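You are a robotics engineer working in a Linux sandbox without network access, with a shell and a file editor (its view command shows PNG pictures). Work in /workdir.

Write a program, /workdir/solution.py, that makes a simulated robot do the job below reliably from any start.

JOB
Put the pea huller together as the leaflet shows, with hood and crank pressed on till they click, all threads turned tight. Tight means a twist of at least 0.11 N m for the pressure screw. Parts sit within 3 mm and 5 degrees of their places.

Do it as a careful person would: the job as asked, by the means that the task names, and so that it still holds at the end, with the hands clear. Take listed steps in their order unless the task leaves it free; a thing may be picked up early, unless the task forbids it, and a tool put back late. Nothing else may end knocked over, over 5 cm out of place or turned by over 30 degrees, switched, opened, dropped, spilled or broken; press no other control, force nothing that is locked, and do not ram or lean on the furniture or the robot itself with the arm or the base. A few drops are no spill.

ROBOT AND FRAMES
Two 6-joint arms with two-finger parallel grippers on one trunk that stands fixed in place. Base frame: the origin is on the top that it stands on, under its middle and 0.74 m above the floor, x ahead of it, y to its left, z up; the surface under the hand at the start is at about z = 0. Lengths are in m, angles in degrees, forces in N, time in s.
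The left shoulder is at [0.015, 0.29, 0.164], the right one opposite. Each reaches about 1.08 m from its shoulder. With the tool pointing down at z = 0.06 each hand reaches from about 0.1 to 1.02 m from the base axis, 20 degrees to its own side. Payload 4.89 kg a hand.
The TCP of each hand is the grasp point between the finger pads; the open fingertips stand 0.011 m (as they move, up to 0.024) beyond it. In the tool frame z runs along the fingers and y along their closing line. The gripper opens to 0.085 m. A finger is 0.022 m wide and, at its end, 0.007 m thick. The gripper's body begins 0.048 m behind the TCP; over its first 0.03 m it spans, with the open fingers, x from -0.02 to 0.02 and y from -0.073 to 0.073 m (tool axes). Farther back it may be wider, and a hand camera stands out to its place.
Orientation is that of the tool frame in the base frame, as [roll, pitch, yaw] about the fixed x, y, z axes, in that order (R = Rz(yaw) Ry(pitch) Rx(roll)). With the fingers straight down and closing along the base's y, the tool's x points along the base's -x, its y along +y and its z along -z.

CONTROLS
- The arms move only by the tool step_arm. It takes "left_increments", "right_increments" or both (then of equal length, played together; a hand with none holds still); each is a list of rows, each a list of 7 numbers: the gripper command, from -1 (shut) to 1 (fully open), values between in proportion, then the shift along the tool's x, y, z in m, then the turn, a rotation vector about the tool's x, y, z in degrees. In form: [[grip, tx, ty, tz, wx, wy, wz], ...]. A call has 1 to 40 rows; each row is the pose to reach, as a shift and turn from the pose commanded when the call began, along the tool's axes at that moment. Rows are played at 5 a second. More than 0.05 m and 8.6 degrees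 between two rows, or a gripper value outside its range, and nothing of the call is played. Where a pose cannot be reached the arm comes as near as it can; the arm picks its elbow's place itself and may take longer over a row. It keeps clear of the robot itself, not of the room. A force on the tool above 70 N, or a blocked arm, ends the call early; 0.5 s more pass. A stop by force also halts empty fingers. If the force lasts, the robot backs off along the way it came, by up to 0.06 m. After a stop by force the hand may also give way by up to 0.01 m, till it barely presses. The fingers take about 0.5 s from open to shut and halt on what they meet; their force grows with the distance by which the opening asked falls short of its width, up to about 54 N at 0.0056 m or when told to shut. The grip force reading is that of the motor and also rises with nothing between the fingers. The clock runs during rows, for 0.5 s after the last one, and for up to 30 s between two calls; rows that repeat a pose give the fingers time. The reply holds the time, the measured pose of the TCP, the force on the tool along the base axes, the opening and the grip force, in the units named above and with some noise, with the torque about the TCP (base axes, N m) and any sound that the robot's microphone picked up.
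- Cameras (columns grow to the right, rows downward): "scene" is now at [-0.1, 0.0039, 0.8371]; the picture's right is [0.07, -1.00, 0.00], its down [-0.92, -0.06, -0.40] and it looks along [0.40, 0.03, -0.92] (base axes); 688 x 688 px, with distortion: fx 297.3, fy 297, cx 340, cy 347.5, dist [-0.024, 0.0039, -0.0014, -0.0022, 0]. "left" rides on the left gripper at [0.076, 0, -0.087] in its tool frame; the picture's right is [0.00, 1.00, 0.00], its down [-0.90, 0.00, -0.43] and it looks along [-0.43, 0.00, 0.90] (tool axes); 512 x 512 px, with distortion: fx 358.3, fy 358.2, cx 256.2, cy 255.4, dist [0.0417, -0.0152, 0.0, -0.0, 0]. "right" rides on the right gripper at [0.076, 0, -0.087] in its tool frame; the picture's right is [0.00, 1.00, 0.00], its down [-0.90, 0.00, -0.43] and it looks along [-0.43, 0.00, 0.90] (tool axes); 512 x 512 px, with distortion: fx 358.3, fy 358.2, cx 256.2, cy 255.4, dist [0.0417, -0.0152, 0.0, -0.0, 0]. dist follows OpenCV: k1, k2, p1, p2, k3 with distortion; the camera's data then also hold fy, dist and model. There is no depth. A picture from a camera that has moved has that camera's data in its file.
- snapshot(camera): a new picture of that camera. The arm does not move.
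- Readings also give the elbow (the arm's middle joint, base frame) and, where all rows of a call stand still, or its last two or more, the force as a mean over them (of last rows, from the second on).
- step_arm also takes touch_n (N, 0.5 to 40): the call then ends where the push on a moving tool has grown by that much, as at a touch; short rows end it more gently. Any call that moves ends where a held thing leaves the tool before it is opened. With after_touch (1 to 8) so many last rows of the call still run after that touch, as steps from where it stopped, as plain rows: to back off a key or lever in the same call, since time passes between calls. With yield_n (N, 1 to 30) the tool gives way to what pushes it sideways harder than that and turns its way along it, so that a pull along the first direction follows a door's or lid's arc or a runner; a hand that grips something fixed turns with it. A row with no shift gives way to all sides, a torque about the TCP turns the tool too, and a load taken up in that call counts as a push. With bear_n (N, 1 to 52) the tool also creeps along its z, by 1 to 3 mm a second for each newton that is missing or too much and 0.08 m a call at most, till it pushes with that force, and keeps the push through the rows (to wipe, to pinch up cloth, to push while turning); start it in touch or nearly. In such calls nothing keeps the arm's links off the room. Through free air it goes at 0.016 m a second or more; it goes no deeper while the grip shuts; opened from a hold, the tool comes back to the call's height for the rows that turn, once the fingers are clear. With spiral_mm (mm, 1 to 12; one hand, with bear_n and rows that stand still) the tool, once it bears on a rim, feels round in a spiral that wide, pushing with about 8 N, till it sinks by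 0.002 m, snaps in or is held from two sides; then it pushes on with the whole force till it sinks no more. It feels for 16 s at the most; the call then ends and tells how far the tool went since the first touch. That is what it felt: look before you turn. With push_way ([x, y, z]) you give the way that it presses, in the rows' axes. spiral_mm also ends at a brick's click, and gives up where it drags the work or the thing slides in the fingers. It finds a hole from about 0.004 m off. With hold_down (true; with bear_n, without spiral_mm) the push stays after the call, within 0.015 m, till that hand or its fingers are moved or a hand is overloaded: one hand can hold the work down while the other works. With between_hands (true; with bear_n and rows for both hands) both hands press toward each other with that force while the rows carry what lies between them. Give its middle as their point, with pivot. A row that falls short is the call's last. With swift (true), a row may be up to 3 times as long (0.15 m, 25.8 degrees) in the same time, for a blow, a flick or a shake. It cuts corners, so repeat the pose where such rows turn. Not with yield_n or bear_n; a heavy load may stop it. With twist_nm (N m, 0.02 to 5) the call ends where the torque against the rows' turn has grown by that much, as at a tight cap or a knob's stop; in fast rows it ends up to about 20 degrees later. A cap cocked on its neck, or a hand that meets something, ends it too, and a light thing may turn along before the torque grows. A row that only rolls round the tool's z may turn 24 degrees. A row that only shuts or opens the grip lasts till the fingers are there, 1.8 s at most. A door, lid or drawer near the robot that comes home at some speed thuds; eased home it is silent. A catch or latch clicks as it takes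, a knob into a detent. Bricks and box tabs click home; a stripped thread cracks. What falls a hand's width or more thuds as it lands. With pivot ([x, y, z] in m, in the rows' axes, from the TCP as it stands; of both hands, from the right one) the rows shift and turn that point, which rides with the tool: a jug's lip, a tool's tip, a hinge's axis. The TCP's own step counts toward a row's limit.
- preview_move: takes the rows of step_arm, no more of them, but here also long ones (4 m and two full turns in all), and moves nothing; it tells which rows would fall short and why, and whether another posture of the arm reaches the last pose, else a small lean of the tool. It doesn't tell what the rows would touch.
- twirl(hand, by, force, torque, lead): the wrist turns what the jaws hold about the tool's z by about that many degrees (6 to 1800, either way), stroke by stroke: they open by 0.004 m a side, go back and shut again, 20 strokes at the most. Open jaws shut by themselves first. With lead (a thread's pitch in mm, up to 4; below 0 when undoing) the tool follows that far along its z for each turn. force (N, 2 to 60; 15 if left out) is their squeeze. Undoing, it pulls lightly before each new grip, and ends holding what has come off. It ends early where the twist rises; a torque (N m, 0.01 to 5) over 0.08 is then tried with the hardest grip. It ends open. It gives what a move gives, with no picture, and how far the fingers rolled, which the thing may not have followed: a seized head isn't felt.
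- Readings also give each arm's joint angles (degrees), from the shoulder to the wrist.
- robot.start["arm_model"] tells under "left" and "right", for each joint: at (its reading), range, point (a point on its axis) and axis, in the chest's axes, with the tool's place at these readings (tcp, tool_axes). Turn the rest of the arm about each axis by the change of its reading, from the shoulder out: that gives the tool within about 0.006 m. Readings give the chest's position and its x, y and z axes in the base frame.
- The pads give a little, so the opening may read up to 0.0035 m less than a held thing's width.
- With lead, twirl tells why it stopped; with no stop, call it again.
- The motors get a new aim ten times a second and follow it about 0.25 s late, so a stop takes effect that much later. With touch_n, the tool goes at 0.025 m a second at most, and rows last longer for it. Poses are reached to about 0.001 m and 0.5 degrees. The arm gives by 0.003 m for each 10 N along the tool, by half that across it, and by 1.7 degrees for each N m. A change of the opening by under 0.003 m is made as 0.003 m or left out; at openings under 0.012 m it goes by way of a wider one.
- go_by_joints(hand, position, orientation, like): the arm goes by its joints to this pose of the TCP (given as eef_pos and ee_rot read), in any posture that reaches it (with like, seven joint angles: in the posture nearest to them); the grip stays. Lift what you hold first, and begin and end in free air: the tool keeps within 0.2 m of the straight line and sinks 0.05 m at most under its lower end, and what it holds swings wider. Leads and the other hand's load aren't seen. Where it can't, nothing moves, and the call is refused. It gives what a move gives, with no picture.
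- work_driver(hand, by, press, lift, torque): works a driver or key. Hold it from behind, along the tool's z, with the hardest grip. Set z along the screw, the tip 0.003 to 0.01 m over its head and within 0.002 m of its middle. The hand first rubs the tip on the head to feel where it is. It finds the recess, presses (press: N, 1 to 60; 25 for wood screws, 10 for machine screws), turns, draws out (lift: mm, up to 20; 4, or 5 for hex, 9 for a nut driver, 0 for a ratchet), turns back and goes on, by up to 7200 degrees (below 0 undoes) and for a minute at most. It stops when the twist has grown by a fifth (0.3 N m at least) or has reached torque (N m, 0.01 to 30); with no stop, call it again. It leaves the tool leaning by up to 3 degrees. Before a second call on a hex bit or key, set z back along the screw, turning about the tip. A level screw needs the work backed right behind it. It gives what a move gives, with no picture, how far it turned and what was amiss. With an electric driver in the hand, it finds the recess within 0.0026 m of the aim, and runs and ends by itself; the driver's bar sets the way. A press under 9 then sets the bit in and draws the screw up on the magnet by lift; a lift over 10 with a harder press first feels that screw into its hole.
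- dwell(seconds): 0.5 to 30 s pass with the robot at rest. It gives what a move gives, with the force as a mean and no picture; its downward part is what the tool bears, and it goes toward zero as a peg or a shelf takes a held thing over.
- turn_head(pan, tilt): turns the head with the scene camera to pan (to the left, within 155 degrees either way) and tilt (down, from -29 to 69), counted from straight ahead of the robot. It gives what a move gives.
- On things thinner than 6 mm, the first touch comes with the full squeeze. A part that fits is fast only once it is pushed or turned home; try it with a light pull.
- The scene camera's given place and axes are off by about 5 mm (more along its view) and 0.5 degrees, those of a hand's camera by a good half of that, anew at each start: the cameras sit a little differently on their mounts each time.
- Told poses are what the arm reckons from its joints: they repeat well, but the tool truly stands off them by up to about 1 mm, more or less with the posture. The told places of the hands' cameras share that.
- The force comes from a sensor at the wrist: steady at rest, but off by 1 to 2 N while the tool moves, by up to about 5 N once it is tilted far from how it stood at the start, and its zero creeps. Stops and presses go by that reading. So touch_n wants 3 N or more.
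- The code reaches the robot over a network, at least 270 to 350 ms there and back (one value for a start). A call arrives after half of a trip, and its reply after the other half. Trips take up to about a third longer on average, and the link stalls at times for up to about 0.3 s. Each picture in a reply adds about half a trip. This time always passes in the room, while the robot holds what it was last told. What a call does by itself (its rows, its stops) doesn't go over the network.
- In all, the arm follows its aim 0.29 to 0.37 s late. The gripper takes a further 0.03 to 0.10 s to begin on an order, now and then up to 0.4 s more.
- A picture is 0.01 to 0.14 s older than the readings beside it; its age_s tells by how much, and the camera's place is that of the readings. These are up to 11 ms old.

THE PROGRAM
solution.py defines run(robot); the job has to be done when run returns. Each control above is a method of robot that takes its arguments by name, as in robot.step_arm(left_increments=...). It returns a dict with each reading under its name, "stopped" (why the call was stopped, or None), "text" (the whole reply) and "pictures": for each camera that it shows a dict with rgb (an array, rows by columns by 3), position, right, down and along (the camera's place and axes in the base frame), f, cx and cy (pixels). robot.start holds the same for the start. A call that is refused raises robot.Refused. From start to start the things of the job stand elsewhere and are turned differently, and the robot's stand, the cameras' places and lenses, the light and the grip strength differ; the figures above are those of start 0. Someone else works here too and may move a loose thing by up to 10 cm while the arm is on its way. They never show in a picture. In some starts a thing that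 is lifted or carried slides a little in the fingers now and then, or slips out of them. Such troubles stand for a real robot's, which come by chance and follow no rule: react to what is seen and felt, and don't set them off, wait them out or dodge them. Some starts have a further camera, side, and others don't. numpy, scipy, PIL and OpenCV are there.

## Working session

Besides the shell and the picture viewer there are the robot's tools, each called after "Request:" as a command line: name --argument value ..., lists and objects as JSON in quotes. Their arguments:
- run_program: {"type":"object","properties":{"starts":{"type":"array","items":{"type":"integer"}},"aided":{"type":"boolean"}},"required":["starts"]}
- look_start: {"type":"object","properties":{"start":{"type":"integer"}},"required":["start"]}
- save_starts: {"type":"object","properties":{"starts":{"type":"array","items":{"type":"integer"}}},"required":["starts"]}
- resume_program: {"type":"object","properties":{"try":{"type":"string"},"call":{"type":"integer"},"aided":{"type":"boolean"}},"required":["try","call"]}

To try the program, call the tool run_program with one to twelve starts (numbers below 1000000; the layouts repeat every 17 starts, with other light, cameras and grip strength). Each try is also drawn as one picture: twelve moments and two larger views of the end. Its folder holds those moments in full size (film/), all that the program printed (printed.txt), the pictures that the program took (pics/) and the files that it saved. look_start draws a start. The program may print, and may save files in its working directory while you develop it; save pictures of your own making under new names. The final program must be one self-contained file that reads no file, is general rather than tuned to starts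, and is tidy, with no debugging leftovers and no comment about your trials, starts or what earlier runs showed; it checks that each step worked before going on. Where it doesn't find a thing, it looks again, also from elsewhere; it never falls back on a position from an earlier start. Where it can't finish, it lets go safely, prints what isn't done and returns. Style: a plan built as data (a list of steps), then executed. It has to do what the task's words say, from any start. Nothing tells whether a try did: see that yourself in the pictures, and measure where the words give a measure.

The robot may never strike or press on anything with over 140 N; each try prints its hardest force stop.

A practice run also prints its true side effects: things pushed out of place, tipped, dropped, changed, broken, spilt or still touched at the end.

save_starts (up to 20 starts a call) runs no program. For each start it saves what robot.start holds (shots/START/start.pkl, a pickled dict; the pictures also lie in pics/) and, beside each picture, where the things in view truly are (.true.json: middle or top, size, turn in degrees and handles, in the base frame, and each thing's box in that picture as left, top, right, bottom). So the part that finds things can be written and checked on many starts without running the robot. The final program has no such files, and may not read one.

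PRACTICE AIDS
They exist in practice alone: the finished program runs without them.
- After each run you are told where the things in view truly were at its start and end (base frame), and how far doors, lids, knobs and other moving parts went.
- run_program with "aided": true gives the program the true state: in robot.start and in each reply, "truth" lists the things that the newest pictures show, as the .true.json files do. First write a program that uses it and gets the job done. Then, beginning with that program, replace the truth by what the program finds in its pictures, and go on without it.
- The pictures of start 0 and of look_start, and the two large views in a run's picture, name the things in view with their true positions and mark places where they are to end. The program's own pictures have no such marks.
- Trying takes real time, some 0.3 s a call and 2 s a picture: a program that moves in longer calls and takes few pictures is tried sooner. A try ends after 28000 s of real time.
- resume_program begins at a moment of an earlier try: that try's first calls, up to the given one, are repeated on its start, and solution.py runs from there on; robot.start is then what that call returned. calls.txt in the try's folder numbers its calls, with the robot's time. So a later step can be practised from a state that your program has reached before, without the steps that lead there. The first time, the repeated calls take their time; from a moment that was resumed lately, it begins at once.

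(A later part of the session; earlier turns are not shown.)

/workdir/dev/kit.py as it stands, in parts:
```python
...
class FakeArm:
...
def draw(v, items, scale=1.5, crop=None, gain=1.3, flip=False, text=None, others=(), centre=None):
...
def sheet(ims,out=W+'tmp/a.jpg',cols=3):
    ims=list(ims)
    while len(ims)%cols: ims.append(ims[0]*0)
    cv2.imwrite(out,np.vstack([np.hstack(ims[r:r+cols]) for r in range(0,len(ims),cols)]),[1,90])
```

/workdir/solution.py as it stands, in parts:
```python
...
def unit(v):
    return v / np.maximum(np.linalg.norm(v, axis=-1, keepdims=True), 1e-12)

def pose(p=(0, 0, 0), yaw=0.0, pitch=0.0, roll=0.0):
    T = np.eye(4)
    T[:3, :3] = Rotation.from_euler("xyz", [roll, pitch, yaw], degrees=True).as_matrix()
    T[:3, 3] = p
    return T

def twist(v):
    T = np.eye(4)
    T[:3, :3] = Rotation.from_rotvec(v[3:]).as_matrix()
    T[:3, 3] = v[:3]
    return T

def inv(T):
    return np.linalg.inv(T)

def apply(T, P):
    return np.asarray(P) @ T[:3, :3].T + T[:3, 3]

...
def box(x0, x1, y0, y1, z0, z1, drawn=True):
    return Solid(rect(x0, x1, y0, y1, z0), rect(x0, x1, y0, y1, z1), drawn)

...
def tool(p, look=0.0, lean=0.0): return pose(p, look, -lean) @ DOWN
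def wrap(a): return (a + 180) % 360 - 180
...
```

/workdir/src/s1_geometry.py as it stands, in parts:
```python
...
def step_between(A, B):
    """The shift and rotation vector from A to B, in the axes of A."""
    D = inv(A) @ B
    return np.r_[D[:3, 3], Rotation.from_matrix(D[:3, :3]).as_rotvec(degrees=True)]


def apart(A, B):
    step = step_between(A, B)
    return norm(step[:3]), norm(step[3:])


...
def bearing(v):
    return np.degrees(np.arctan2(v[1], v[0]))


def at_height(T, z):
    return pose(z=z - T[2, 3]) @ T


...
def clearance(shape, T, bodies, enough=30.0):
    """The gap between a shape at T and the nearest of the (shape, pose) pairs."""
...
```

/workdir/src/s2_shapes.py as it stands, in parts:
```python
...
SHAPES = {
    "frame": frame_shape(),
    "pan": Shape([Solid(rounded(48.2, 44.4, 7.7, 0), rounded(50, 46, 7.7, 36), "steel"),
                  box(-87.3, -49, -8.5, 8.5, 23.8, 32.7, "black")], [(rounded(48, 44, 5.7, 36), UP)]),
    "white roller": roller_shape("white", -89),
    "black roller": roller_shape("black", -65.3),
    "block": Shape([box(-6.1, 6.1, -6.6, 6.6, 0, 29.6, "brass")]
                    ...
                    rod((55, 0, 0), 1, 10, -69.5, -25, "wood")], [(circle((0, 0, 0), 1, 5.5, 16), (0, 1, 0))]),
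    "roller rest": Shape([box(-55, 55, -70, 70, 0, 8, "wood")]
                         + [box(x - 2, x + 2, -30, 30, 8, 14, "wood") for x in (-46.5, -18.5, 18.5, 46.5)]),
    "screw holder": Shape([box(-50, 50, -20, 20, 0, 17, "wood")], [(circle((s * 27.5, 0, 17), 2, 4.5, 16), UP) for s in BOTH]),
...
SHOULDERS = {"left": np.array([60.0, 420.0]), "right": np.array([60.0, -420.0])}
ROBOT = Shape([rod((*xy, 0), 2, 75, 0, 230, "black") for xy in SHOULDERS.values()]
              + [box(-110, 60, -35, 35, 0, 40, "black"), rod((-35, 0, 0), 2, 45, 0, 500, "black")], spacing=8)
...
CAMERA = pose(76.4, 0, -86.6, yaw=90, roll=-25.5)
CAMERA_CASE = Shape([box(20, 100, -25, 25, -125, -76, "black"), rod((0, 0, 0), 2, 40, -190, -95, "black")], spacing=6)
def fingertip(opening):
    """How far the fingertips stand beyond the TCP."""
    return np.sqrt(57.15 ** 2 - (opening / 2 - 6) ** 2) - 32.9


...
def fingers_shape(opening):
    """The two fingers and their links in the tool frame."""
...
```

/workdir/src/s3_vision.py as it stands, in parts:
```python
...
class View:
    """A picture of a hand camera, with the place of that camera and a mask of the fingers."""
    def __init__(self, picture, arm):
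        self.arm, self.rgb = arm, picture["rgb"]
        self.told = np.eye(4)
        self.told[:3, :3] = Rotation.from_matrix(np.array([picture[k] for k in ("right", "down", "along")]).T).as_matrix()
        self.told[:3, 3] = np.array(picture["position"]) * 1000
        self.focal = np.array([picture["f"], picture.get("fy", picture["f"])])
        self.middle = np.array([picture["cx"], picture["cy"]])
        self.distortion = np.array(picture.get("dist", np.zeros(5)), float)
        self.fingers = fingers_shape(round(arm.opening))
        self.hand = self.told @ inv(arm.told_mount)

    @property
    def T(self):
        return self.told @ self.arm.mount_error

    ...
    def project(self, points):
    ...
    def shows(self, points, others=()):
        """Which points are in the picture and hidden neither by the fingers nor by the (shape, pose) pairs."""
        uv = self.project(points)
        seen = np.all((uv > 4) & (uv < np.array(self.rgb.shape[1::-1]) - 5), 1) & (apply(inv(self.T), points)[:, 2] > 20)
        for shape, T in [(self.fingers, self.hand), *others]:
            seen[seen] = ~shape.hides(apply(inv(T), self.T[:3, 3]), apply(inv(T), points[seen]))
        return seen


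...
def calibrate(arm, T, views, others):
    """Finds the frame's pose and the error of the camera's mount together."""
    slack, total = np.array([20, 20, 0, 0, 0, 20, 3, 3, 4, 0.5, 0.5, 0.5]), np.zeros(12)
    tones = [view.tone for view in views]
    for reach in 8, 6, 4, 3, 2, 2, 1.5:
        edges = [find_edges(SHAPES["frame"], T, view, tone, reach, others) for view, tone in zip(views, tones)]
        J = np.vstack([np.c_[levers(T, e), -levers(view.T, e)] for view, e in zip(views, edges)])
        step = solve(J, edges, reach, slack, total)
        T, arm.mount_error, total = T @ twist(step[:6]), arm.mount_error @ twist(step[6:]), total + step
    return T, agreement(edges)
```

```bash
cd /workdir && python3 - <<'E'
import re
p='src/s3_vision.py'; s=open(p).read()
s=s.replace('''        self.arm, self.rgb = arm, picture["rgb"]
        self.told = np.eye(4)
        self.told[:3, :3] = Rotation.from_matrix(np.array([picture[k] for k in ("right", "down", "along")]).T).as_matrix()
        self.told[:3, 3] = np.array(picture["position"]) * 1000
''','''        self.arm, self.hand, self.rgb = arm, arm.T, picture["rgb"]
''').replace('''        self.hand = self.told @ inv(arm.told_mount)
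''','').replace('return self.told @ self.arm.mount_error','return self.hand @ self.arm.mount')
s=s.replace('T, arm.mount_error, total = T @ twist(step[:6]), arm.mount_error @ twist(step[6:]), total + step','T, arm.mount, total = T @ twist(step[:6]), arm.mount @ twist(step[6:]), total + step')
s=s.replace("the error of the camera's mount","the camera's place on the hand")
s=s.replace("np.array(self.rgb.shape[1::-1]) - 5), 1)","np.array(self.rgb.shape[1::-1]) - (5, 26)), 1)")
open(p,'w').write(s)
p='src/s2_shapes.py'; s=open(p).read()
s=s.replace('''box(-55, 55, -70, 70, 0, 8, "wood")]
                         + [box(x - 2, x + 2, -30, 30, 8, 14, "wood") for x in (-46.5, -18.5, 18.5, 46.5)]),''','''box(-58, 58, -85, 85, 0, 8, "wood")]
                         + [box(x - 2, x + 2, -33, 33, 8, 13, "wood") for x in (-47, -18, 18, 47)]),''')
open(p,'w').write(s)
E
cat > src/s5_arm.py <<'E'


# ---------------------------------------------------------------- the arms

class Trouble(Exception):
    """A move or a check that did not go as planned."""


def line(A, B, pace=40.0):
    step = step_between(A, B)
    count = int(max(norm(step[:3]) / pace, norm(step[3:]) / 7.5)) + 1
    return [A @ twist(step * k / count) for k in range(1, count + 1)]


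class Arm:
    WRIST, OFFSET, WIDEST = 242, 134, 85

    def __init__(self, robot, side):
        self.robot, self.side, self.sign = robot, side, 1 if side == "left" else -1
        self.shoulder, self.mount = SHOULDERS[side], CAMERA
        self.parking = tool(-270, self.sign * 780, 380, self.sign * 140)
        self.read(robot.start)
        self.aim, self.asked_opening = self.T, self.opening

    def read(self, reply):
        side = self.side
        self.T = pose(*np.array(reply[side + "_eef_pos"]) * 1000, *reply[side + "_ee_rot"][::-1])
        self.opening, self.squeeze = reply[side + "_gripper_width"] * 1000, reply[side + "_gripper_force"]
        self.text, self.stopped = reply["text"], reply.get("stopped")

    def rows(self, path):
        rows, last = [], np.zeros(3)
        for T in path:
            step = step_between(self.aim, T)
            last = min(step[3:], step[3:] - 360 * unit(step[3:]), key=lambda turn: norm(turn - last))
            rows.append([min(2 * self.asked_opening / self.WIDEST - 1, 1.0), *(step[:3] / 1000), *last])
        return {self.side + "_increments": np.array(rows).tolist()}

    def play(self, path, **options):
        """One call of step_arm; keeps track of the pose that is commanded."""
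        self.read(self.robot.step_arm(**self.rows(path), **options))
        gap, turn = apart(path[-1], self.T)
        on_track = not (options or self.stopped) and gap < 1.5 and turn < 1
        self.aim = path[-1] @ twist(0.3 * step_between(path[-1], self.T)) if on_track else self.T

    def follow(self, path):
        """Moves through free air."""
        for first in range(0, len(path), 20):
            stretch = path[first:first + 20]
            self.play(line(self.aim, stretch[0])[:-1] + stretch)
            if self.stopped:
                raise Trouble(f"the {self.side} arm was stopped: {self.stopped}")

    def go(self, T, pace=40.0, within=1.5):
        self.follow(line(self.aim, T, pace) + [T])
        self.settle(T, within)

    def settle(self, T, within):
        for _ in range(2):
            if max(apart(self.T, T) * np.array([1, 1.5])) > within:
                self.follow(line(self.aim, T) + [T])
        if max(apart(self.T, T)) > 4:
            raise Trouble(f"the {self.side} arm fell short of a pose")

    def feel(self, T, force, pace=3.0):
        """Moves towards T till something resists twice at the same place. Returns the way left to T."""
        last = None
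        for _ in range(6):
            self.play(line(self.aim, T, pace)[:40], touch_n=force)
            if self.stopped and last is not None and apart(last, self.T)[0] < 0.8 or apart(self.T, T)[0] < 1:
                break
            last = self.T
        return apart(self.T, T)[0]

    def bear(self, way, force, rows=6, **options):
        """Pushes on the spot along a direction of the base frame."""
        self.play([self.aim] * rows, bear_n=force, push_way=(np.array(way) @ self.aim[:3, :3]).tolist(), **options)

    def grip(self, opening):
        self.asked_opening = opening
        self.play([self.aim] * 3)

    def twirl(self, by, torque, lead):
        self.read(self.robot.twirl(hand=self.side, by=by, force=15, torque=torque, lead=lead))
        self.aim, self.asked_opening = self.T, self.opening

    def look(self):
        return View(self.robot.snapshot(camera=self.side)["pictures"][self.side], self)

    def posture(self, T):
        """For a tool pose: the wrist's distance from the shoulder, the arm's heading and the wrist's roll."""
        wrist = apply(T, (0, 0, -self.WRIST))[:2] - self.shoulder
        heading = bearing(wrist) + self.sign * np.degrees(np.arcsin(min(self.OFFSET / norm(wrist), 1)))
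        return norm(wrist), heading, wrap(bearing(T[:2, 1]) - 90 - heading)

    def strain(self, T):
        """0 for an easy pose, up to 1 near the limits of the arm and more beyond them."""
        reach, _, roll = self.posture(T)
        return max(0, (300 - reach) / (300 - np.interp(T[2, 3], (20, 120), (235, 190))), (reach - 750) / 110,
                   (abs(roll) - 140) / 31)

    def route(self, A, B, height):
        """Up from A, round the shoulder at a height that is free, and down to B."""
        ends = [at_height(T, max(T[2, 3], height)) for T in (A, B)]
        states = []
        for T in ends:
            _, heading, roll = self.posture(T)
            spoke = T[:2, 3] - self.shoulder
            lean = step_between(tool(0, 0, 0, heading + roll), T)[3:]
            states.append(np.r_[norm(spoke), T[2, 3], bearing(spoke), heading + roll, lean])
        share = np.linspace(0, 1, 200)
        radius, z, angle, look, *lean = (states[0] + share[:, None] * (states[1] - states[0])).T
        ahead = np.maximum(A[0, 3] + share * (B[0, 3] - A[0, 3]), 380) - self.shoulder[0]
        way = np.c_[np.cos(np.radians(angle)), np.sin(np.radians(angle))]
        places = np.c_[self.shoulder + way * np.minimum(radius, ahead / np.maximum(way[:, 0], 1e-3))[:, None], z]
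        turns = np.c_[look, np.transpose(lean)]
        effort = np.max([norm(np.diff(places, axis=0), axis=1) / 40, norm(np.diff(turns, axis=0), axis=1) / 7,
                         np.abs(np.diff(angle)) / 7], axis=0)
        effort = np.r_[0, np.cumsum(effort + 1e-6)]
        marks = np.linspace(0, effort[-1], int(effort[-1]) + 2)[1:]
        samples = np.transpose([np.interp(marks, effort, column) for column in np.c_[places, turns].T])
        across = [tool(*s[:4]) @ twist(np.r_[0, 0, 0, s[4:]]) for s in samples]
        return line(A, ends[0]) + ends[:1] + across + ends[1:] + line(ends[1], B)

    def travel(self, T, height, within=1.5):
        self.follow(self.route(self.aim, T, height))
        self.settle(T, within)

    def can_follow(self, path):
        picks = np.unique(np.linspace(0, len(path) - 1, 24).round().astype(int))
        lowest = [k for k in range(1, len(path) - 1) if path[k][2, 3] < min(path[k - 1][2, 3], path[k + 1][2, 3]) - 0.5]
        try:
            reply = self.robot.preview_move(**self.rows([path[k] for k in sorted({*picks, *lowest})]))
        except self.robot.Refused:
            return False
        return "fall short" not in reply["text"]

    def park(self):
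        if apart(self.T, self.parking)[0] > 10:
            self.travel(self.parking, 330, within=4)
E
cat > src/s6_job.py <<'E'


# ---------------------------------------------------------------- how the parts are held

Grip = namedtuple("Grip", "T width opening cost")


def pinches(point, looks, width, opening, depth, leans=(0, -15, 15, -30, 30)):
    """Grips, in a part's own frame, that pinch it at a point with the fingertips `depth` beyond that."""
    return [Grip(tool(*point, look, lean) @ pose(z=depth - fingertip(width)), width, opening, cost + abs(lean) / 15)
            for look, cost in looks.items() for lean in leans]


Kind = namedtuple("Kind", "grips turns")
ROLLER_GRIPS = pinches((0, 0, 0), {90: 0, -90: 0}, 30, 48, 7.5)
KINDS = {
    "pan": Kind(pinches((-71, 0, 28), {180: 0, 0: 0.7}, 17, 36, 12), (0,)),
    "white roller": Kind(ROLLER_GRIPS, (0,)),
    "black roller": Kind(ROLLER_GRIPS, (0, 180)),
    "block": Kind(pinches((0, 0, 22), {0: 0, 180: 0}, 20.8, 36, 7), (0, 180)),
    "chute": Kind(pinches((-24, 0, 30), {0: 0, 180: 0}, 12, 32, 6.5), (0,)),
    "hood": Kind(pinches((0, 0, 17), {90: 0, -90: 0}, 56, 74, 9), (0, 180)),
    "screw": Kind(pinches((0, 0, 22), dict.fromkeys(range(0, 360, 20), 0), 25.5, 44, 7.5, (0,)), range(0, 360, 90)),
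    "crank": Kind(pinches((55, -50, 0), {90: 0}, 20, 36, 7, (0, 15)), (0,)),
}


class Thing:
    def __init__(self, kind, T):
        self.kind, self.shape, self.T, self.fitted = kind, SHAPES[kind], T, False


# ---------------------------------------------------------------- the job

SURVEY = {"right": [tool(330, -540, 330), tool(330, -180, 330), tool(150, -130, 330)],
          "left": [tool(330, 400, 330), tool(330, 90, 330), tool(150, 130, 330)]}
FRAME_VIEWS = (0, 0, 230), (-90, 20, 250), (90, 20, 250), (0, -10, 380)
Choice = namedtuple("Choice", "arm grip goal")


class Job:
    def __init__(self, robot):
        self.arms = [Arm(robot, side) for side in SURVEY]
        self.arm, self.things, self.views, self.frames = None, [], [], {}

    # -------- the scene

    def bodies(self, *but):
        return [(thing.shape, thing.T) for thing in self.things if thing not in but]

    def free_height(self, hanging=25):
        top = max([apply(thing.T, thing.shape.corners)[:, 2].max() for thing in self.things if thing.fitted] + [140])
        return top + 30 + hanging

    def use(self, arm):
        for other in self.arms:
            if other is not arm:
                other.park()
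        self.arm = arm

    def look(self):
        self.views.append(self.arm.look())
        return self.views[-1]

    def visit(self, T):
        self.arm.travel(T, self.free_height())
        return self.look()

    def survey(self):
        for arm in self.arms:
            self.use(arm)
            arm.asked_opening = arm.WIDEST
            for T in SURVEY[arm.side]:
                arm.travel(T, 330)
                self.look()
            self.measure_frame()
        self.take_stock()

    def measure_frame(self):
        """Views of the frame from three sides tell where it stands for this arm, and how its camera sits."""
        arm, frame = self.arm, self.find_frame()
        views = []
        for look, lean, distance in FRAME_VIEWS:
            T = frame.T @ tool(-30, 0, 70, look, lean) @ CAMERA @ pose(0, 0.25 * distance, -distance) @ inv(CAMERA)
            if arm.can_follow(arm.route(arm.aim, T, self.free_height())):
                views.append(self.visit(T))
        self.frames[arm], agreed = calibrate(arm, frame.T, views, self.bodies(frame))
        if len(views) < 2 or agreed < 0.5:
            raise Trouble("the frame could not be measured")
        frame.T = self.frames[arm]

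    # -------- fetching a part

    def room(self, T, grip, bodies):
        return min(clearance(shape, T, bodies) for shape in (fingers_shape(round(grip.opening)), CAMERA_CASE))

    def choose(self, part, step):
        """The best arm and grip that can both pick the part up and bring it to its place."""
        kind, bodies, options = KINDS[part.kind], self.bodies(part) + [(ROBOT, np.eye(4))], []
        for grip in kind.grips:
            pick = part.T @ grip.T
            room = self.room(pick, grip, bodies)
            for turn in kind.turns if room > 1 else ():
                for arm in self.arms:
                    goal = self.frames[arm] @ step.seat @ pose(yaw=turn)
                    strains = [arm.strain(T) for T in (pick, goal @ grip.T)]
                    if max(strains) <= 1:
                        cost = grip.cost + 2 * sum(strains) + 4 / room + 0.5 * (arm is not self.arm)
                        options.append((cost + abs(arm.posture(goal @ grip.T)[2]) / 400, Choice(arm, grip, goal)))
        options.sort(key=lambda option: option[0])
        for arm in dict.fromkeys(choice.arm for _, choice in options):
            for _, (_, grip, goal) in [option for option in options if option[1].arm is arm][:12]:
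                if self.room(goal @ grip.T, grip._replace(opening=grip.width + 10), bodies) < 0.5:
                    continue
                self.use(arm)
                pick, height = part.T @ grip.T, self.free_height(50)
                way = [self.beside(goal, offset) @ grip.T for offset in (*step.way, (0, 0, 0))]
                if arm.can_follow(arm.route(arm.aim, pick, height) + arm.route(pick, way[0], height)[1:] + way[1:]):
                    return Choice(arm, grip, goal)
        raise Trouble(f"no grip reaches the {part.kind}")

    def beside(self, T, offset):
        """T, shifted along the frame's axes."""
        return pose(*self.frames[self.arm][:3, :3] @ offset) @ T

    def pick(self, part, grip):
        """Looks at the part twice on the way down, grips it and lifts it."""
        arm = self.arm
        arm.asked_opening = arm.WIDEST
        self.relocate(part, self.visit(part.T @ grip.T @ pose(z=-110)))
        arm.asked_opening = grip.opening + 10
        arm.go(part.T @ grip.T @ pose(z=-45))
        self.relocate(part, self.look())
        arm.asked_opening = grip.opening
        T = part.T @ grip.T
        arm.go(T @ pose(z=-38), within=0.8)
        if arm.feel(T, 8, pace=5) > 2:
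            raise Trouble(f"the fingers met something over the {part.kind}")
        arm.grip(0)
        if abs(arm.opening - grip.width) > 3:
            raise Trouble(f"the fingers did not close on the {part.kind}")
        held = self.in_hand(part, inv(arm.T) @ part.T)
        arm.go(pose(z=30) @ arm.aim, pace=10, within=4)
        return held

    def in_hand(self, part, held):
        arm = self.arm
        if arm.opening < 5:
            raise Trouble(f"the {part.kind} slipped out")
        T, agreed = fit(part.shape, arm.T @ held, [self.look()], (2, 0.5, 2, 0.3, 3, 0.5), arm.T)
        return held

    def bring(self, part, step, goal, held):
        """Carries the part along the step's way and lowers it till it rests."""
        arm = self.arm
        way = [self.beside(goal, offset) for offset in step.way]
        arm.travel(way[0] @ inv(held), self.free_height(50))
        held = self.in_hand(part, held)
        for T in way:
            arm.go(T @ inv(held), pace=20, within=0.6 if T is way[-1] else 1.5)
        inward = -unit(np.array(step.way[-1], float))
        left = arm.feel(self.beside(goal, 3 * inward) @ inv(held), step.force) - 3
        print(f"   {part.kind}: {left:.1f} mm short")
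        if left > step.short:
            raise Trouble(f"the {part.kind} stopped {left:.1f} mm short of its place")
        part.T, part.fitted = goal, True

    def let_go(self, opening):
        arm = self.arm
        arm.grip(opening)
        arm.go(pose(z=45) @ arm.T, pace=15, within=4)

    def press(self, T, way):
        """Pushes with the shut fingers, harder and harder, till the part snaps home."""
        arm = self.arm
        arm.go(self.beside(T, -8 * way), within=0.8)
        if arm.feel(self.beside(T, 4 * way), 5, pace=2) < 1:
            raise Trouble("there was nothing to press on")
        for force in 16, 24, 32, 40, 46, 52, 52:
            arm.bear(self.frames[arm][:3, :3] @ way, force)
            snapped = "heard: snap" in arm.text or "click" in arm.text
            if snapped:
                break
        arm.play(line(arm.T, self.beside(arm.T, -(10 + force / 3) * way), pace=8))
        if not snapped:
            raise Trouble("no click was heard")

    # -------- the ways to finish a step

    def set_down(self, part, grip):
        self.let_go(grip.width + 12)

    def snap_hood(self, part, grip):
        self.let_go(grip.opening)
        self.arm.grip(0)
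        self.press(part.T @ pose(z=26 + fingertip(0) - grip.T[2, 3]) @ grip.T, np.array([0, 0, -1.0]))

    def tighten(self, part, grip):
        arm = self.arm
        for _ in range(5):
            arm.twirl(1440, TORQUE, PITCH)
            if "twist" in arm.text:
                break
        print("   screw", arm.T[:3, 3] - (part.T @ grip.T)[:3, 3])
        self.let_go(grip.opening)

    def snap_crank(self, part, grip):
        """Lets the crank down by its handle till it hangs, then presses the hub home."""
        arm, frame, start = self.arm, self.frames[self.arm], self.arm.T
        arc = [self.beside(start, (55 * np.cos(a) - 55, 0, -55 * np.sin(a))) for a in np.radians(np.arange(5, 91, 5))]
        arm.follow(arc[:6])
        arm.grip(24)
        arm.follow(arc[6:] + arc[-1:] * 3)
        arm.grip(36)
        part.T = part.T @ pose(pitch=90)
        T = frame @ tool(0, -107, 96, 90)
        arm.go(self.beside(T, (0, -16, -20)))
        arm.grip(0)
        self.press(T, np.array([0, 1.0, 0]))

    def perform(self, step):
        part = self.find(step.kind)
        _, grip, goal = self.choose(part, step)
        held = self.pick(part, grip)
        self.bring(part, step, goal, held)
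        step.finish(self, part, grip)
        self.inspect(part)

    def inspect(self, part):
        self.arm.asked_opening = self.arm.WIDEST
        self.arm.go(pose(z=60) @ self.arm.aim)
        self.look()


TORQUE, PITCH = 0.2, 2.0
Step = namedtuple("Step", "kind seat way finish force short", defaults=(Job.set_down, 8, 2.5))
PLAN = [
    Step("pan", pose(-68, 0, 8), [(-30, 0, 140), (-30, 0, 16), (0, 0, 14)], force=5),
    Step("white roller", pose(0, 0, 80), [(0, 0, 68)]),
    Step("black roller", pose(0, 0, 110), [(0, 0, 38)]),
    Step("block", pose(0, -57, 116), [(0, 0, 26)]),
    Step("block", pose(0, 57, 116), [(0, 0, 26)]),
    Step("chute", pose(-34, 0, 67.5), [(0, 0, 26)]),
    Step("hood", pose(0, 0, 128), [(0, 0, 26)], Job.snap_hood, short=3.5),
    Step("screw", pose(0, -57, 147), [(0, 0, 14)], Job.tighten, 4, 8),
    Step("screw", pose(0, 57, 147), [(0, 0, 14)], Job.tighten, 4, 8),
    Step("crank", pose(0, -71, 80), [(0, -26, 0)], Job.snap_crank, 6, 4),
]


def run(robot):
    job = Job(robot)
    job.survey()
    for step in PLAN:
        job.perform(step)
    job.arm.park()
E
cat > dev/hook.py <<'E'


# ======== development hooks
import pickle, time, traceback
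np.set_printoptions(precision=1, suppress=True, linewidth=200)
LOG = {'n': 0, 'truth': [], 'all': {}, 'tag': 'survey', 'job': None, 't0': time.time()}
NAMES = {'pea pan': 'pan', 'white drive roller': 'white roller', 'black rubber roller': 'black roller', 'bearing block': 'block', 'feed chute': 'chute',
         'huller hood': 'hood', 'pressure screw': 'screw', 'huller crank': 'crank', 'huller leaflet': 'leaflet', 'roller rest': 'roller rest', 'screw holder': 'screw holder'}
class Spy:
    def __init__(s, robot): s.r = robot; s.start = robot.start; s.Refused = robot.Refused; s.calls = 0
    def __getattr__(s, name):
        def call(**kw):
            s.calls += 1
            r = getattr(s.r, name)(**kw)
            if name == 'snapshot':
                LOG['truth'] = r.get('truth') or []; LOG['pic'] = r['pictures'][kw['camera']]
            elif name == 'preview_move':
                print(f'[{s.calls}] preview', r['text'][:230].replace('\n', ' '))
            else:
                h = kw.get('hand') or ('left' if 'left_increments' in kw else 'right')
                extra = [l[:150] for l in r['text'].split('\n') if not l.startswith(('left_', 'right_', 'clock', 'chest', 'head', 'left joints', 'right joints'))]
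                opts = {k: v for k, v in kw.items() if 'increments' not in k and k not in ('hand', 'push_way')}
                print(f"[{s.calls}] {r['clock']:.0f}s {h[0]} n{len(kw.get(h + '_increments', ()))} {opts or ''} {np.array(r[h + '_eef_pos']) * 1000} {np.array(r[h + '_ee_rot'])} F{np.array(r[h + '_wrist_force'])} w{r[h + '_gripper_width'] * 1000:.1f}/{r[h + '_gripper_force']:.0f}", *extra)
            return r
        return call
_look = Arm.look
def look(self):
    v = _look(self); job = LOG['job']; LOG['n'] += 1
    pic = {k: x for k, x in LOG['pic'].items() if k != 'rgb'}
    v.name = name = f"v{LOG['n']:03d}_{LOG['tag']}"
    pickle.dump({'pic': pic, 'png': cv2.imencode('.png', v.rgb)[1], 'truth': LOG['truth'], 'side': self.side, 'hand': self.T, 'opening': self.opening, 'mount': self.mount,
                 'things': [(t.kind, t.T, t.fitted) for t in job.things], 'frame': job.frames.get(self)}, open(name + '.pkl', 'wb'))
    v.truth = LOG['truth']
    print('  VIEW', name)
    return v
Arm.look = look
def tagged(name):
    f = getattr(Job, name)
    def g(self, *a, **k):
        old = LOG['tag']; kind = next((x.kind for x in a if hasattr(x, 'kind')), '')
        LOG['tag'] = name + ('_' + kind.replace(' ', '') if kind else ''); print('>>', LOG['tag'], f"real {time.time() - LOG['t0']:.0f}")
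        try: return f(self, *a, **k)
        finally: LOG['tag'] = old
    setattr(Job, name, g)
for n in ('measure_frame', 'pick', 'in_hand', 'inspect', 'choose', 'bring', 'find', 'recover', 'put_down'):
    if hasattr(Job, n): tagged(n)
_init = Job.__init__
def init(self, robot): LOG['job'] = self; _init(self, robot)
Job.__init__ = init
_fit = fit
def fit(shape, T, views, *a, **k):
    U, ag = _fit(shape, T, views, *a, **k)
    if LOG.get('loud', True): print('  fit', [n for n, s in SHAPES.items() if s is shape], U[:3, 3], f'{bearing(U[:2, 0]):.1f}', 'moved', step_between(T, U), f'agree {ag:.2f}')
    return U, ag
_run = run
def run(robot):
    try: _run(Spy(robot))
    except Exception: traceback.print_exc(); print(traceback.format_exc())
    job = LOG['job']
    for a in job.arms: print('mount', a.side, step_between(CAMERA, a.mount), step_between(np.eye(4), job.frames[a]) if a in job.frames else None)
    print('real', round(time.time() - LOG['t0']), 'cpu', round(time.process_time()))
E
cat > dev/aided.py <<'E'


def truth_pose(t, rest=None):
    kind = NAMES[t['name']]; c = np.array(t['centre']) * 1000; yaw = t['yaw']
    yaw += {'crank': 0, 'screw holder': 0, 'screw': 0}.get(kind, 90)
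    if 'roller' in kind and kind != 'roller rest': yaw = rest if rest is not None else 0
    return kind, pose(*c, yaw) @ pose(*-SHAPES[kind].centre)
def find_frame(self):
    if not self.things:
        best = None
        for v in self.views:
            t = v.tone; mask = (t[..., 1] < -0.35).astype(np.uint8)
            pts = np.array([[x, y, 0.] for x in range(-120, 45, 8) for y in range(-70, 71, 10)])
            for x in range(140, 380, 6):
                for y in range(-200, 200, 6):
                    uv = v.project(pts + (x, y, 8)).round().astype(int); ok = np.all((uv >= 0) & (uv < 512), 1)
                    s = mask[uv[ok, 1], uv[ok, 0]].sum() - 1e-3 * x
                    if best is None or s > best[0]: best = s, x, y
        cands = [fit(SHAPES['frame'], pose(best[1] + dx, best[2] + dy), self.views, reaches=(10, 8, 6, 4, 3, 2, 2)) for dx in (-10, 0, 10) for dy in (-8, 8)]
        self.things.append(Thing('frame', max(cands, key=lambda c: c[1])[0])); self.things[0].fitted = True
    return self.things[0]
def take_stock(self):
    seen = {(t['name'], tuple(t['centre'])): t for v in self.views for t in v.truth}
    rest = [t['yaw'] + 90 for t in seen.values() if t['name'] == 'roller rest']
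    for t in seen.values():
        kind, T = truth_pose(t, rest[0] if rest else None)
        if not any(x.kind == kind and apart(x.T, T)[0] < 15 for x in self.things): self.things.append(Thing(kind, T))
    print('stock', [(x.kind, x.T[:3, 3]) for x in self.things])
def find(self, kind):
    return next(x for x in self.things if x.kind == kind and not x.fitted)
def relocate(self, part, view):
    c = [truth_pose(t, bearing(part.T[:2, 0]))[1] for t in view.truth if NAMES[t['name']] == part.kind]
    T = min(c, key=lambda T: apart(T, part.T)[0])
    if apart(T, part.T)[0] > 4: print('!! MOVED', part.kind, part.T[:3, 3], T[:3, 3]); part.T = T
    slack = (20, 20, 0.2, 0, 0, 0 if part.kind == 'screw' else 20)
    part.T, ag = fit(part.shape, part.T, [view], slack, others=self.bodies(part))
Job.find_frame, Job.take_stock, Job.find, Job.relocate = find_frame, take_stock, find, relocate
E
cat > build.sh <<'E'
#!/bin/bash
cd /workdir
cat src/s[0-9]_*.py > tmp/clean.py
cat tmp/clean.py "$@" > solution.py
python3 -c "import solution" && echo built
E
chmod +x build.sh; ./build.sh dev/aided.py dev/hook.py
```

```text
built
```

Request:
run_program --starts '[0]' --aided true

```text
start 0: the program ran to its end; ended at 132 s after 64 calls; force stops 0; side effects: ps pan is still touched; picture: runs/012_start0/film.png
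truly, at the start (base frame, m): pea pan middle [0.246, 0.16, 0.018], turned -86.0 degrees; white drive roller middle [0.299, -0.25, 0.023], turned 70.0 degrees; black rubber roller middle [0.364, -0.243, 0.023], turned 11.0 degrees; bearing block middle [0.213, -0.363, 0.015], turned 111.0 degrees; bearing block middle [0.428, -0.282, 0.015], turned -21.0 degrees; feed chute middle [0.262, 0.349, 0.019], turned 98.0 degrees; huller hood middle [0.392, 0.342, 0.013], turned 86.0 degrees; pressure screw middle [0.441, -0.356, 0.014], turned 170.0 degrees; huller crank middle [0.159, -0.176, 0.01], turned 15.0 degrees; huller leaflet middle [0.56, 0.096, 0.133], turned -89.0 degrees; roller rest middle [0.332, -0.24, 0.007], turned -94.0 degrees; screw holder middle [0.315, -0.365, 0.009], turned 0.0 degrees
truly, at the end (base frame, m): pea pan middle [0.202, -0.001, 0.032], turned -90.0 degrees; white drive roller middle [0.299, -0.25, 0.023], turned 70.0 degrees; black rubber roller middle [0.364, -0.243, 0.023], turned 11.0 degrees; bearing block middle [0.213, -0.363, 0.015], turned 111.0 degrees; bearing block middle [0.428, -0.282, 0.015], turned -21.0 degrees; feed chute middle [0.262, 0.349, 0.019], turned 98.0 degrees; pressure screw middle [0.081, -0.276, 0.014], turned -21.0 degrees; pressure screw middle [0.441, -0.356, 0.014], turned 170.0 degrees; huller crank middle [0.159, -0.176, 0.01], turned 15.0 degrees; roller rest middle [0.332, -0.24, 0.007], turned -94.0 degrees; screw holder middle [0.315, -0.365, 0.009], turned 0.0 degrees; huller leaflet middle [0.56, 0.096, 0.133], turned -89.0 degrees
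/54
>> bring_pan real 84
[57] 121s l n12  [120.1  -0.9 187.2] [179.8   0.    0.1] F[ 0.2  0.  -1. ] w17.9/54
>> in_hand_pan real 87
  VIEW v018_in_hand_pan
  fit ['pan'] [190.8  -0.1 146.2] 0.1 moved [-0.2  0.  -0.4 -0.1 -0.1 -0. ] agree 0.86
[59] 123s l n2  [120.1  -0.8 187. ] [179.8   0.    0.1] F[ 0.2  0.2 -0.7] w17.9/54
[60] 125s l n8  [119.8  -1.   63.5] [179.8   0.    0.1] F[-0.1 -0.1 -1.2] w17.9/54
[61] 127s l n3  [150.7  -0.9  61. ] [179.8   0.    0.1] F[-0.8  0.7 -1.6] w17.9/54
[62] 128s l n2  [150.6  -1.   61.7] [179.8   0.    0.1] F[-0.6  0.3 -1.2] w17.9/54
[63] 130s l n6 {'touch_n': 5} [150.6  -1.5  53.9] [179.5   0.2   0.4] F[-0.3  0.4 -1.5] w17.9/53 stopped in row 5 (left hand): the force on the tool changed by as much as was asked; the commanded pose now lies on the row's line, as far along as th
[64] 132s l n4 {'touch_n': 5} [150.6  -1.7  53.7] [179.5   0.2   0.4] F[ 0.   0.3 -0.9] w17.9/54 stopped in row 3 (left hand): the force on the tool changed by as much as was asked; the commanded pose now lies on the row's line, as far along as th
   pan: 6.0 mm short
Traceback (most recent call last):
  File "solution.py", line 870, in run
    try: _run(Spy(robot))
         ~~~~^^^^^^^^^^^^
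  File "solution.py", line 775, in run
    job.perform(step)
    ~~~~~~~~~~~^^^^^^
  File "solution.py", line 745, in perform
    self.bring(part, step, goal, held)
    ~~~~~~~~~~^^^^^^^^^^^^^^^^^^^^^^^^
  File "solution.py", line 855, in g
    try: return f(self, *a, **k)
                ~^^^^^^^^^^^^^^^
  File "solution.py", line 685, in bring
    raise Trouble(f"the {part.kind} stopped {left:.1f} mm short of its place")
<run_path>.Trouble: the pan stopped 6.0 mm short of its place
Traceback (most recent call last):
  File "solution.py", line 870, in run
    try: _run(Spy(robot))
         ~~~~^^^^^^^^^^^^
  File "solution.py", line 775, in run
    job.perform(step)
    ~~~~~~~~~~~^^^^^^
  File "solution.py", line 745, in perform
    self.bring(part, step, goal, held)
    ~~~~~~~~~~^^^^^^^^^^^^^^^^^^^^^^^^
  File "solution.py", line 855, in g
    try: return f(self, *a, **k)
                ~^^^^^^^^^^^^^^^
  File "solution.py", line 685, in bring
    raise Trouble(f"the {part.kind} stopped {left:.1f} mm short of its place")
<run_path>.Trouble: the pan stopped 6.0 mm short of its place

mount right [-0.4 -1.2 -3.6 -0.1  0.1 -0.1] [290.7  -0.5  -1.   -0.    0.    0.1]
mount left [-0.  -2.  -0.  -0.2  0.3 -0.4] [289.4  -0.1  -1.   -0.    0.    0.3]
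real 97 cpu 4
```

```bash
cd /workdir && ls runs; cut -c1-200 runs/012_start0/printed.txt | head -110; cat > dev/show.py <<'E'
from kit import *
import argparse
def load(f, arms={}):
    d=pickle.load(open(f,'rb')); a=FakeArm(d['opening']); a.T=d['hand']; a.mount=d['mount']; a.side=d['side']
    pic=dict(d['pic']); pic['rgb']=cv2.imdecode(d['png'],1)
    v=View(pic,a); v.d=d; v.name=os.path.basename(f)[:-4]; v.file=f; v.truth=d['truth']; return v
if __name__=='__main__':
    a=argparse.ArgumentParser(); a.add_argument('files',nargs='+'); a.add_argument('-c',type=int,default=4); a.add_argument('-s',type=float,default=0.9); a.add_argument('-g',type=float,default=1.2); a.add_argument('-n',action='store_true'); a=a.parse_args()
    ims=[]
    for f in a.files:
        v=load(f); ims.append(draw(v,[] if a.n else [(SHAPES[k],T) for k,T,_ in v.d['things']],a.s,gain=a.g,flip=True,text=f.split('/')[-2][:14]+' '+v.name))
    sheet(ims,cols=min(a.c,len(ims)))
E
cd dev; python3 show.py ../runs/012_start0/v*.pkl -c 5 -s 0.75
```

```text
002_start0
003_start0
004_start0
005_start0
006_start0
007_start0
008_start0
009_start0
010_start0
012_start0
[1] 5s l n20  [379.8 725.9 351.9] [-179.9   -0.3 -116.1] F[ 0.3 -0.3  0. ] w85.1/0
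[2] 10s l n20  [-214.   835.4  376.5] [-179.7    0.   -47.8] F[-0.2  0.8  0.3] w85.1/0
[3] 12s l n4  [-269.7  779.9  379.2] [-179.9    0.   -40.2] F[ 0.4  0.8 -0.1] w85.1/0
[4] 15s r n13  [ 330.2 -539.5  329.6] [-179.9   -0.1  180. ] F[ 0.5  0.2 -0.3] w85.1/0
  VIEW v001_survey
[6] 19s r n14  [ 329.9 -179.6  330.1] [-179.9    0.   180. ] F[ 0.4 -0.1  0.1] w85.1/0
  VIEW v002_survey
[8] 23s r n9  [ 150.  -130.2  329.9] [180.    0.1 180. ] F[0.7 0.  0. ] w85.1/0
  VIEW v003_survey
>> measure_frame real 16
  fit ['frame'] [291.9  -1.3  -1. ] 0.1 moved [11.9  8.7 -1.  -0.   0.   0.1] agree 0.83
  fit ['frame'] [291.9  -1.3  -1. ] 0.1 moved [11.9 -7.3 -1.  -0.   0.   0.1] agree 0.83
  fit ['frame'] [291.9  -1.3  -1. ] 0.1 moved [ 1.9  8.7 -1.  -0.   0.   0.1] agree 0.83
  fit ['frame'] [291.9  -1.3  -1. ] 0.1 moved [ 1.9 -7.3 -1.  -0.   0.   0.1] agree 0.83
  fit ['frame'] [291.9  -1.3  -1. ] 0.1 moved [-8.1  8.7 -1.  -0.   0.   0.1] agree 0.83
  fit ['frame'] [291.9  -1.3  -1. ] 0.1 moved [-8.1 -7.3 -1.  -0.   0.   0.1] agree 0.83
[10] preview every row is in reach
[11] 28s r n8  [214.8  -1.3 301.6] [180.    0.1 180. ] F[ 0.1 -0.2  0.7] w85.1/0
  VIEW v004_measure_frame
[13] preview every row is in reach
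[14] 34s r n18  [261.6 132.7 288.7] [-180.    19.9   90.2] F[ 1.2 -1.   1.6] w85.1/0
  VIEW v005_measure_frame
[16] preview every row is in reach
[17] 39s r n20  [275.9 -56.7 288.9] [ 179.9   20.  -145.2] F[-1.3  0.5 -0.5] w85.1/0
[18] 42s r n10  [ 262.1 -135.9  288.9] [179.7  20.1 -90.1] F[-0.9  0.8 -1.5] w85.1/0
  VIEW v006_measure_frame
[20] preview every row is in reach
[21] 48s r n18  [251.1  -1.1 460.6] [-179.9   -9.8 -179.9] F[ 0.9  0.3 -0.5] w85.1/0
  VIEW v007_measure_frame
[23] 53s r n20  [ 380.1 -648.   419.5] [179.8  -5.2 108.9] F[0.4 0.6 0.1] w85.1/0
[24] 58s r n20  [-238.9 -804.8  382.1] [179.6  -0.3  43.5] F[ 1.1 -0.8 -0.1] w85.1/0
[25] 60s r n3  [-270.  -779.8  380.7] [-179.9    0.2   39.8] F[ 0.4 -0.5 -0.4] w85.1/0
[26] 65s l n20  [330.9 617.8 344. ] [ 179.8    0.2 -138.8] F[-0.3  0.6 -0.4] w85.1/0
[27] 68s l n8  [330.4 400.5 329.7] [-179.8   -0.2 -179.9] F[ 0.   0.6 -0.4] w85.1/0
  VIEW v008_survey
[29] 72s l n13  [330.5  90.4 330.7] [ 180.    -0.1 -179.9] F[ 0.6  0.6 -0.6] w85.1/0
  VIEW v009_survey
[31] 75s l n9  [150.9 130.4 330. ] [ 180.    -0.1 -179.9] F[ 0.5  0.  -0.4] w85.1/0
  VIEW v010_survey
>> measure_frame real 53
[33] preview every row is in reach
[34] 78s l n8  [214.   -0.6 301.3] [ 180.    -0.1 -179.9] F[-0.3  0.7 -0.3] w85.1/0
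  VIEW v011_measure_frame
[36] preview every row is in reach
[37] 83s l n18  [260.7 133.7 288.7] [179.9  20.   90.2] F[-0.8 -0.8  0.1] w85.1/0
  VIEW v012_measure_frame
[39] preview every row is in reach
[40] 89s l n20  [274.5 -48.9 289.8] [ 179.8   20.  -145.4] F[-0.1  1.  -1. ] w85.1/0
[41] 92s l n10  [ 260.9 -135.1  288.8] [-179.8   20.1  -89.8] F[ 0.5  1.7 -0.7] w85.1/0
  VIEW v013_measure_frame
[43] preview every row is in reach
[44] 97s l n18  [251.    0.1 460.5] [-179.6  -10.  -179.8] F[ 0.  -0.4 -0.2] w85.1/0
  VIEW v014_measure_frame
stock [('frame', array([289.4,  -0.1,  -1. ])), ('pan', array([264.6, 161.3,   0. ])), ('white roller', array([ 299.8, -238.2,   23. ])), ('black roller', array([ 364., -243.,   23.])), ('block', arra
>> find real 69
>> choose_pan real 69
[46] preview every row is in reach
>> pick_pan real 70
[47] 104s l n20  [212.9 109.  276.4] [179.9  -3.2  58.3] F[-0.4  0.  -0.3] w85.1/0
[48] 107s l n11  [193.7 156.3 150.2] [-179.9    0.     4. ] F[-0.3 -0.2 -0.2] w85.1/0
  VIEW v015_pick_pan
  fit ['pan'] [265.4 162.5  -0.2] 4.4 moved [ 0.8  1.2 -0.2 -0.  -0.   0.4] agree 0.98
[50] 109s l n3  [194.6 156.8  85.3] [-179.8    0.1    4.5] F[-0.4  0.3  0.3] w46.5/0
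  VIEW v016_pick_pan
  fit ['pan'] [265.9 162.7  -0.7] 4.5 moved [ 0.5  0.1 -0.5  0.   0.   0.1] agree 0.91
[52] 111s l n2  [195.5 156.8  77.3] [-179.9    0.     4.5] F[0.2 0.2 0.3] w36.4/0
[53] 113s l n8 {'touch_n': 8} [195.3 156.5  39.9] [-179.9    0.     4.5] F[ 0.1  0.2 -0.1] w36.4/0
[54] 115s l n3  [195.3 156.6  40. ] [179.7   0.1   4.5] F[-1.   0.4  2.9] w17.9/53
>> in_hand_pan real 81
  VIEW v017_in_hand_pan
  fit ['pan'] [265.7 162.6  -1.1] 4.4 moved [-0.1 -0.1 -0.4 -0.1  0.  -0.1] agree 0.86
[56] 118s l n5  [194.8 157.   69.5] [179.6   0.2   4.5] F[-0.1 -0.1 -1.4] w17.9/54
>> bring_pan real 84
[57] 121s l n12  [120.1  -0.9 187.2] [179.8   0.    0.1] F[ 0.2  0.  -1. ] w17.9/54
>> in_hand_pan real 87
  VIEW v018_in_hand_pan
  fit ['pan'] [190.8  -0.1 146.2] 0.1 moved [-0.2  0.  -0.4 -0.1 -0.1 -0. ] agree 0.86
[59] 123s l n2  [120.1  -0.8 187. ] [179.8   0.    0.1] F[ 0.2  0.2 -0.7] w17.9/54
[60] 125s l n8  [119.8  -1.   63.5] [179.8   0.    0.1] F[-0.1 -0.1 -1.2] w17.9/54
[61] 127s l n3  [150.7  -0.9  61. ] [179.8   0.    0.1] F[-0.8  0.7 -1.6] w17.9/54
[62] 128s l n2  [150.6  -1.   61.7] [179.8   0.    0.1] F[-0.6  0.3 -1.2] w17.9/54
[63] 130s l n6 {'touch_n': 5} [150.6  -1.5  53.9] [179.5   0.2   0.4] F[-0.3  0.4 -1.5] w17.9/53 stopped in row 5 (left hand): the force on the tool changed by as much as was asked; the commanded pose
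[64] 132s l n4 {'touch_n': 5} [150.6  -1.7  53.7] [179.5   0.2   0.4] F[ 0.   0.3 -0.9] w17.9/54 stopped in row 3 (left hand): the force on the tool changed by as much as was asked; the commanded pose
   pan: 6.0 mm short
Traceback (most recent call last):
  File "solution.py", line 870, in run
    try: _run(Spy(robot))
         ~~~~^^^^^^^^^^^^
  File "solution.py", line 775, in run
    job.perform(step)
    ~~~~~~~~~~~^^^^^^
  File "solution.py", line 745, in perform
    self.bring(part, step, goal, held)
    ~~~~~~~~~~^^^^^^^^^^^^^^^^^^^^^^^^
  File "solution.py", line 855, in g
    try: return f(self, *a, **k)
                ~^^^^^^^^^^^^^^^
  File "solution.py", line 685, in bring
    raise Trouble(f"the {part.kind} stopped {left:.1f} mm short of its place")
<run_path>.Trouble: the pan stopped 6.0 mm short of its place
Traceback (most recent call last):
  File "solution.py", line 870, in run
    try: _run(Spy(robot))
         ~~~~^^^^^^^^^^^^
  File "solution.py", line 775, in run
    job.perform(step)
    ~~~~~~~~~~~^^^^^^
  File "solution.py", line 745, in perform
    self.bring(part, step, goal, held)
    ~~~~~~~~~~^^^^^^^^^^^^^^^^^^^^^^^^
```

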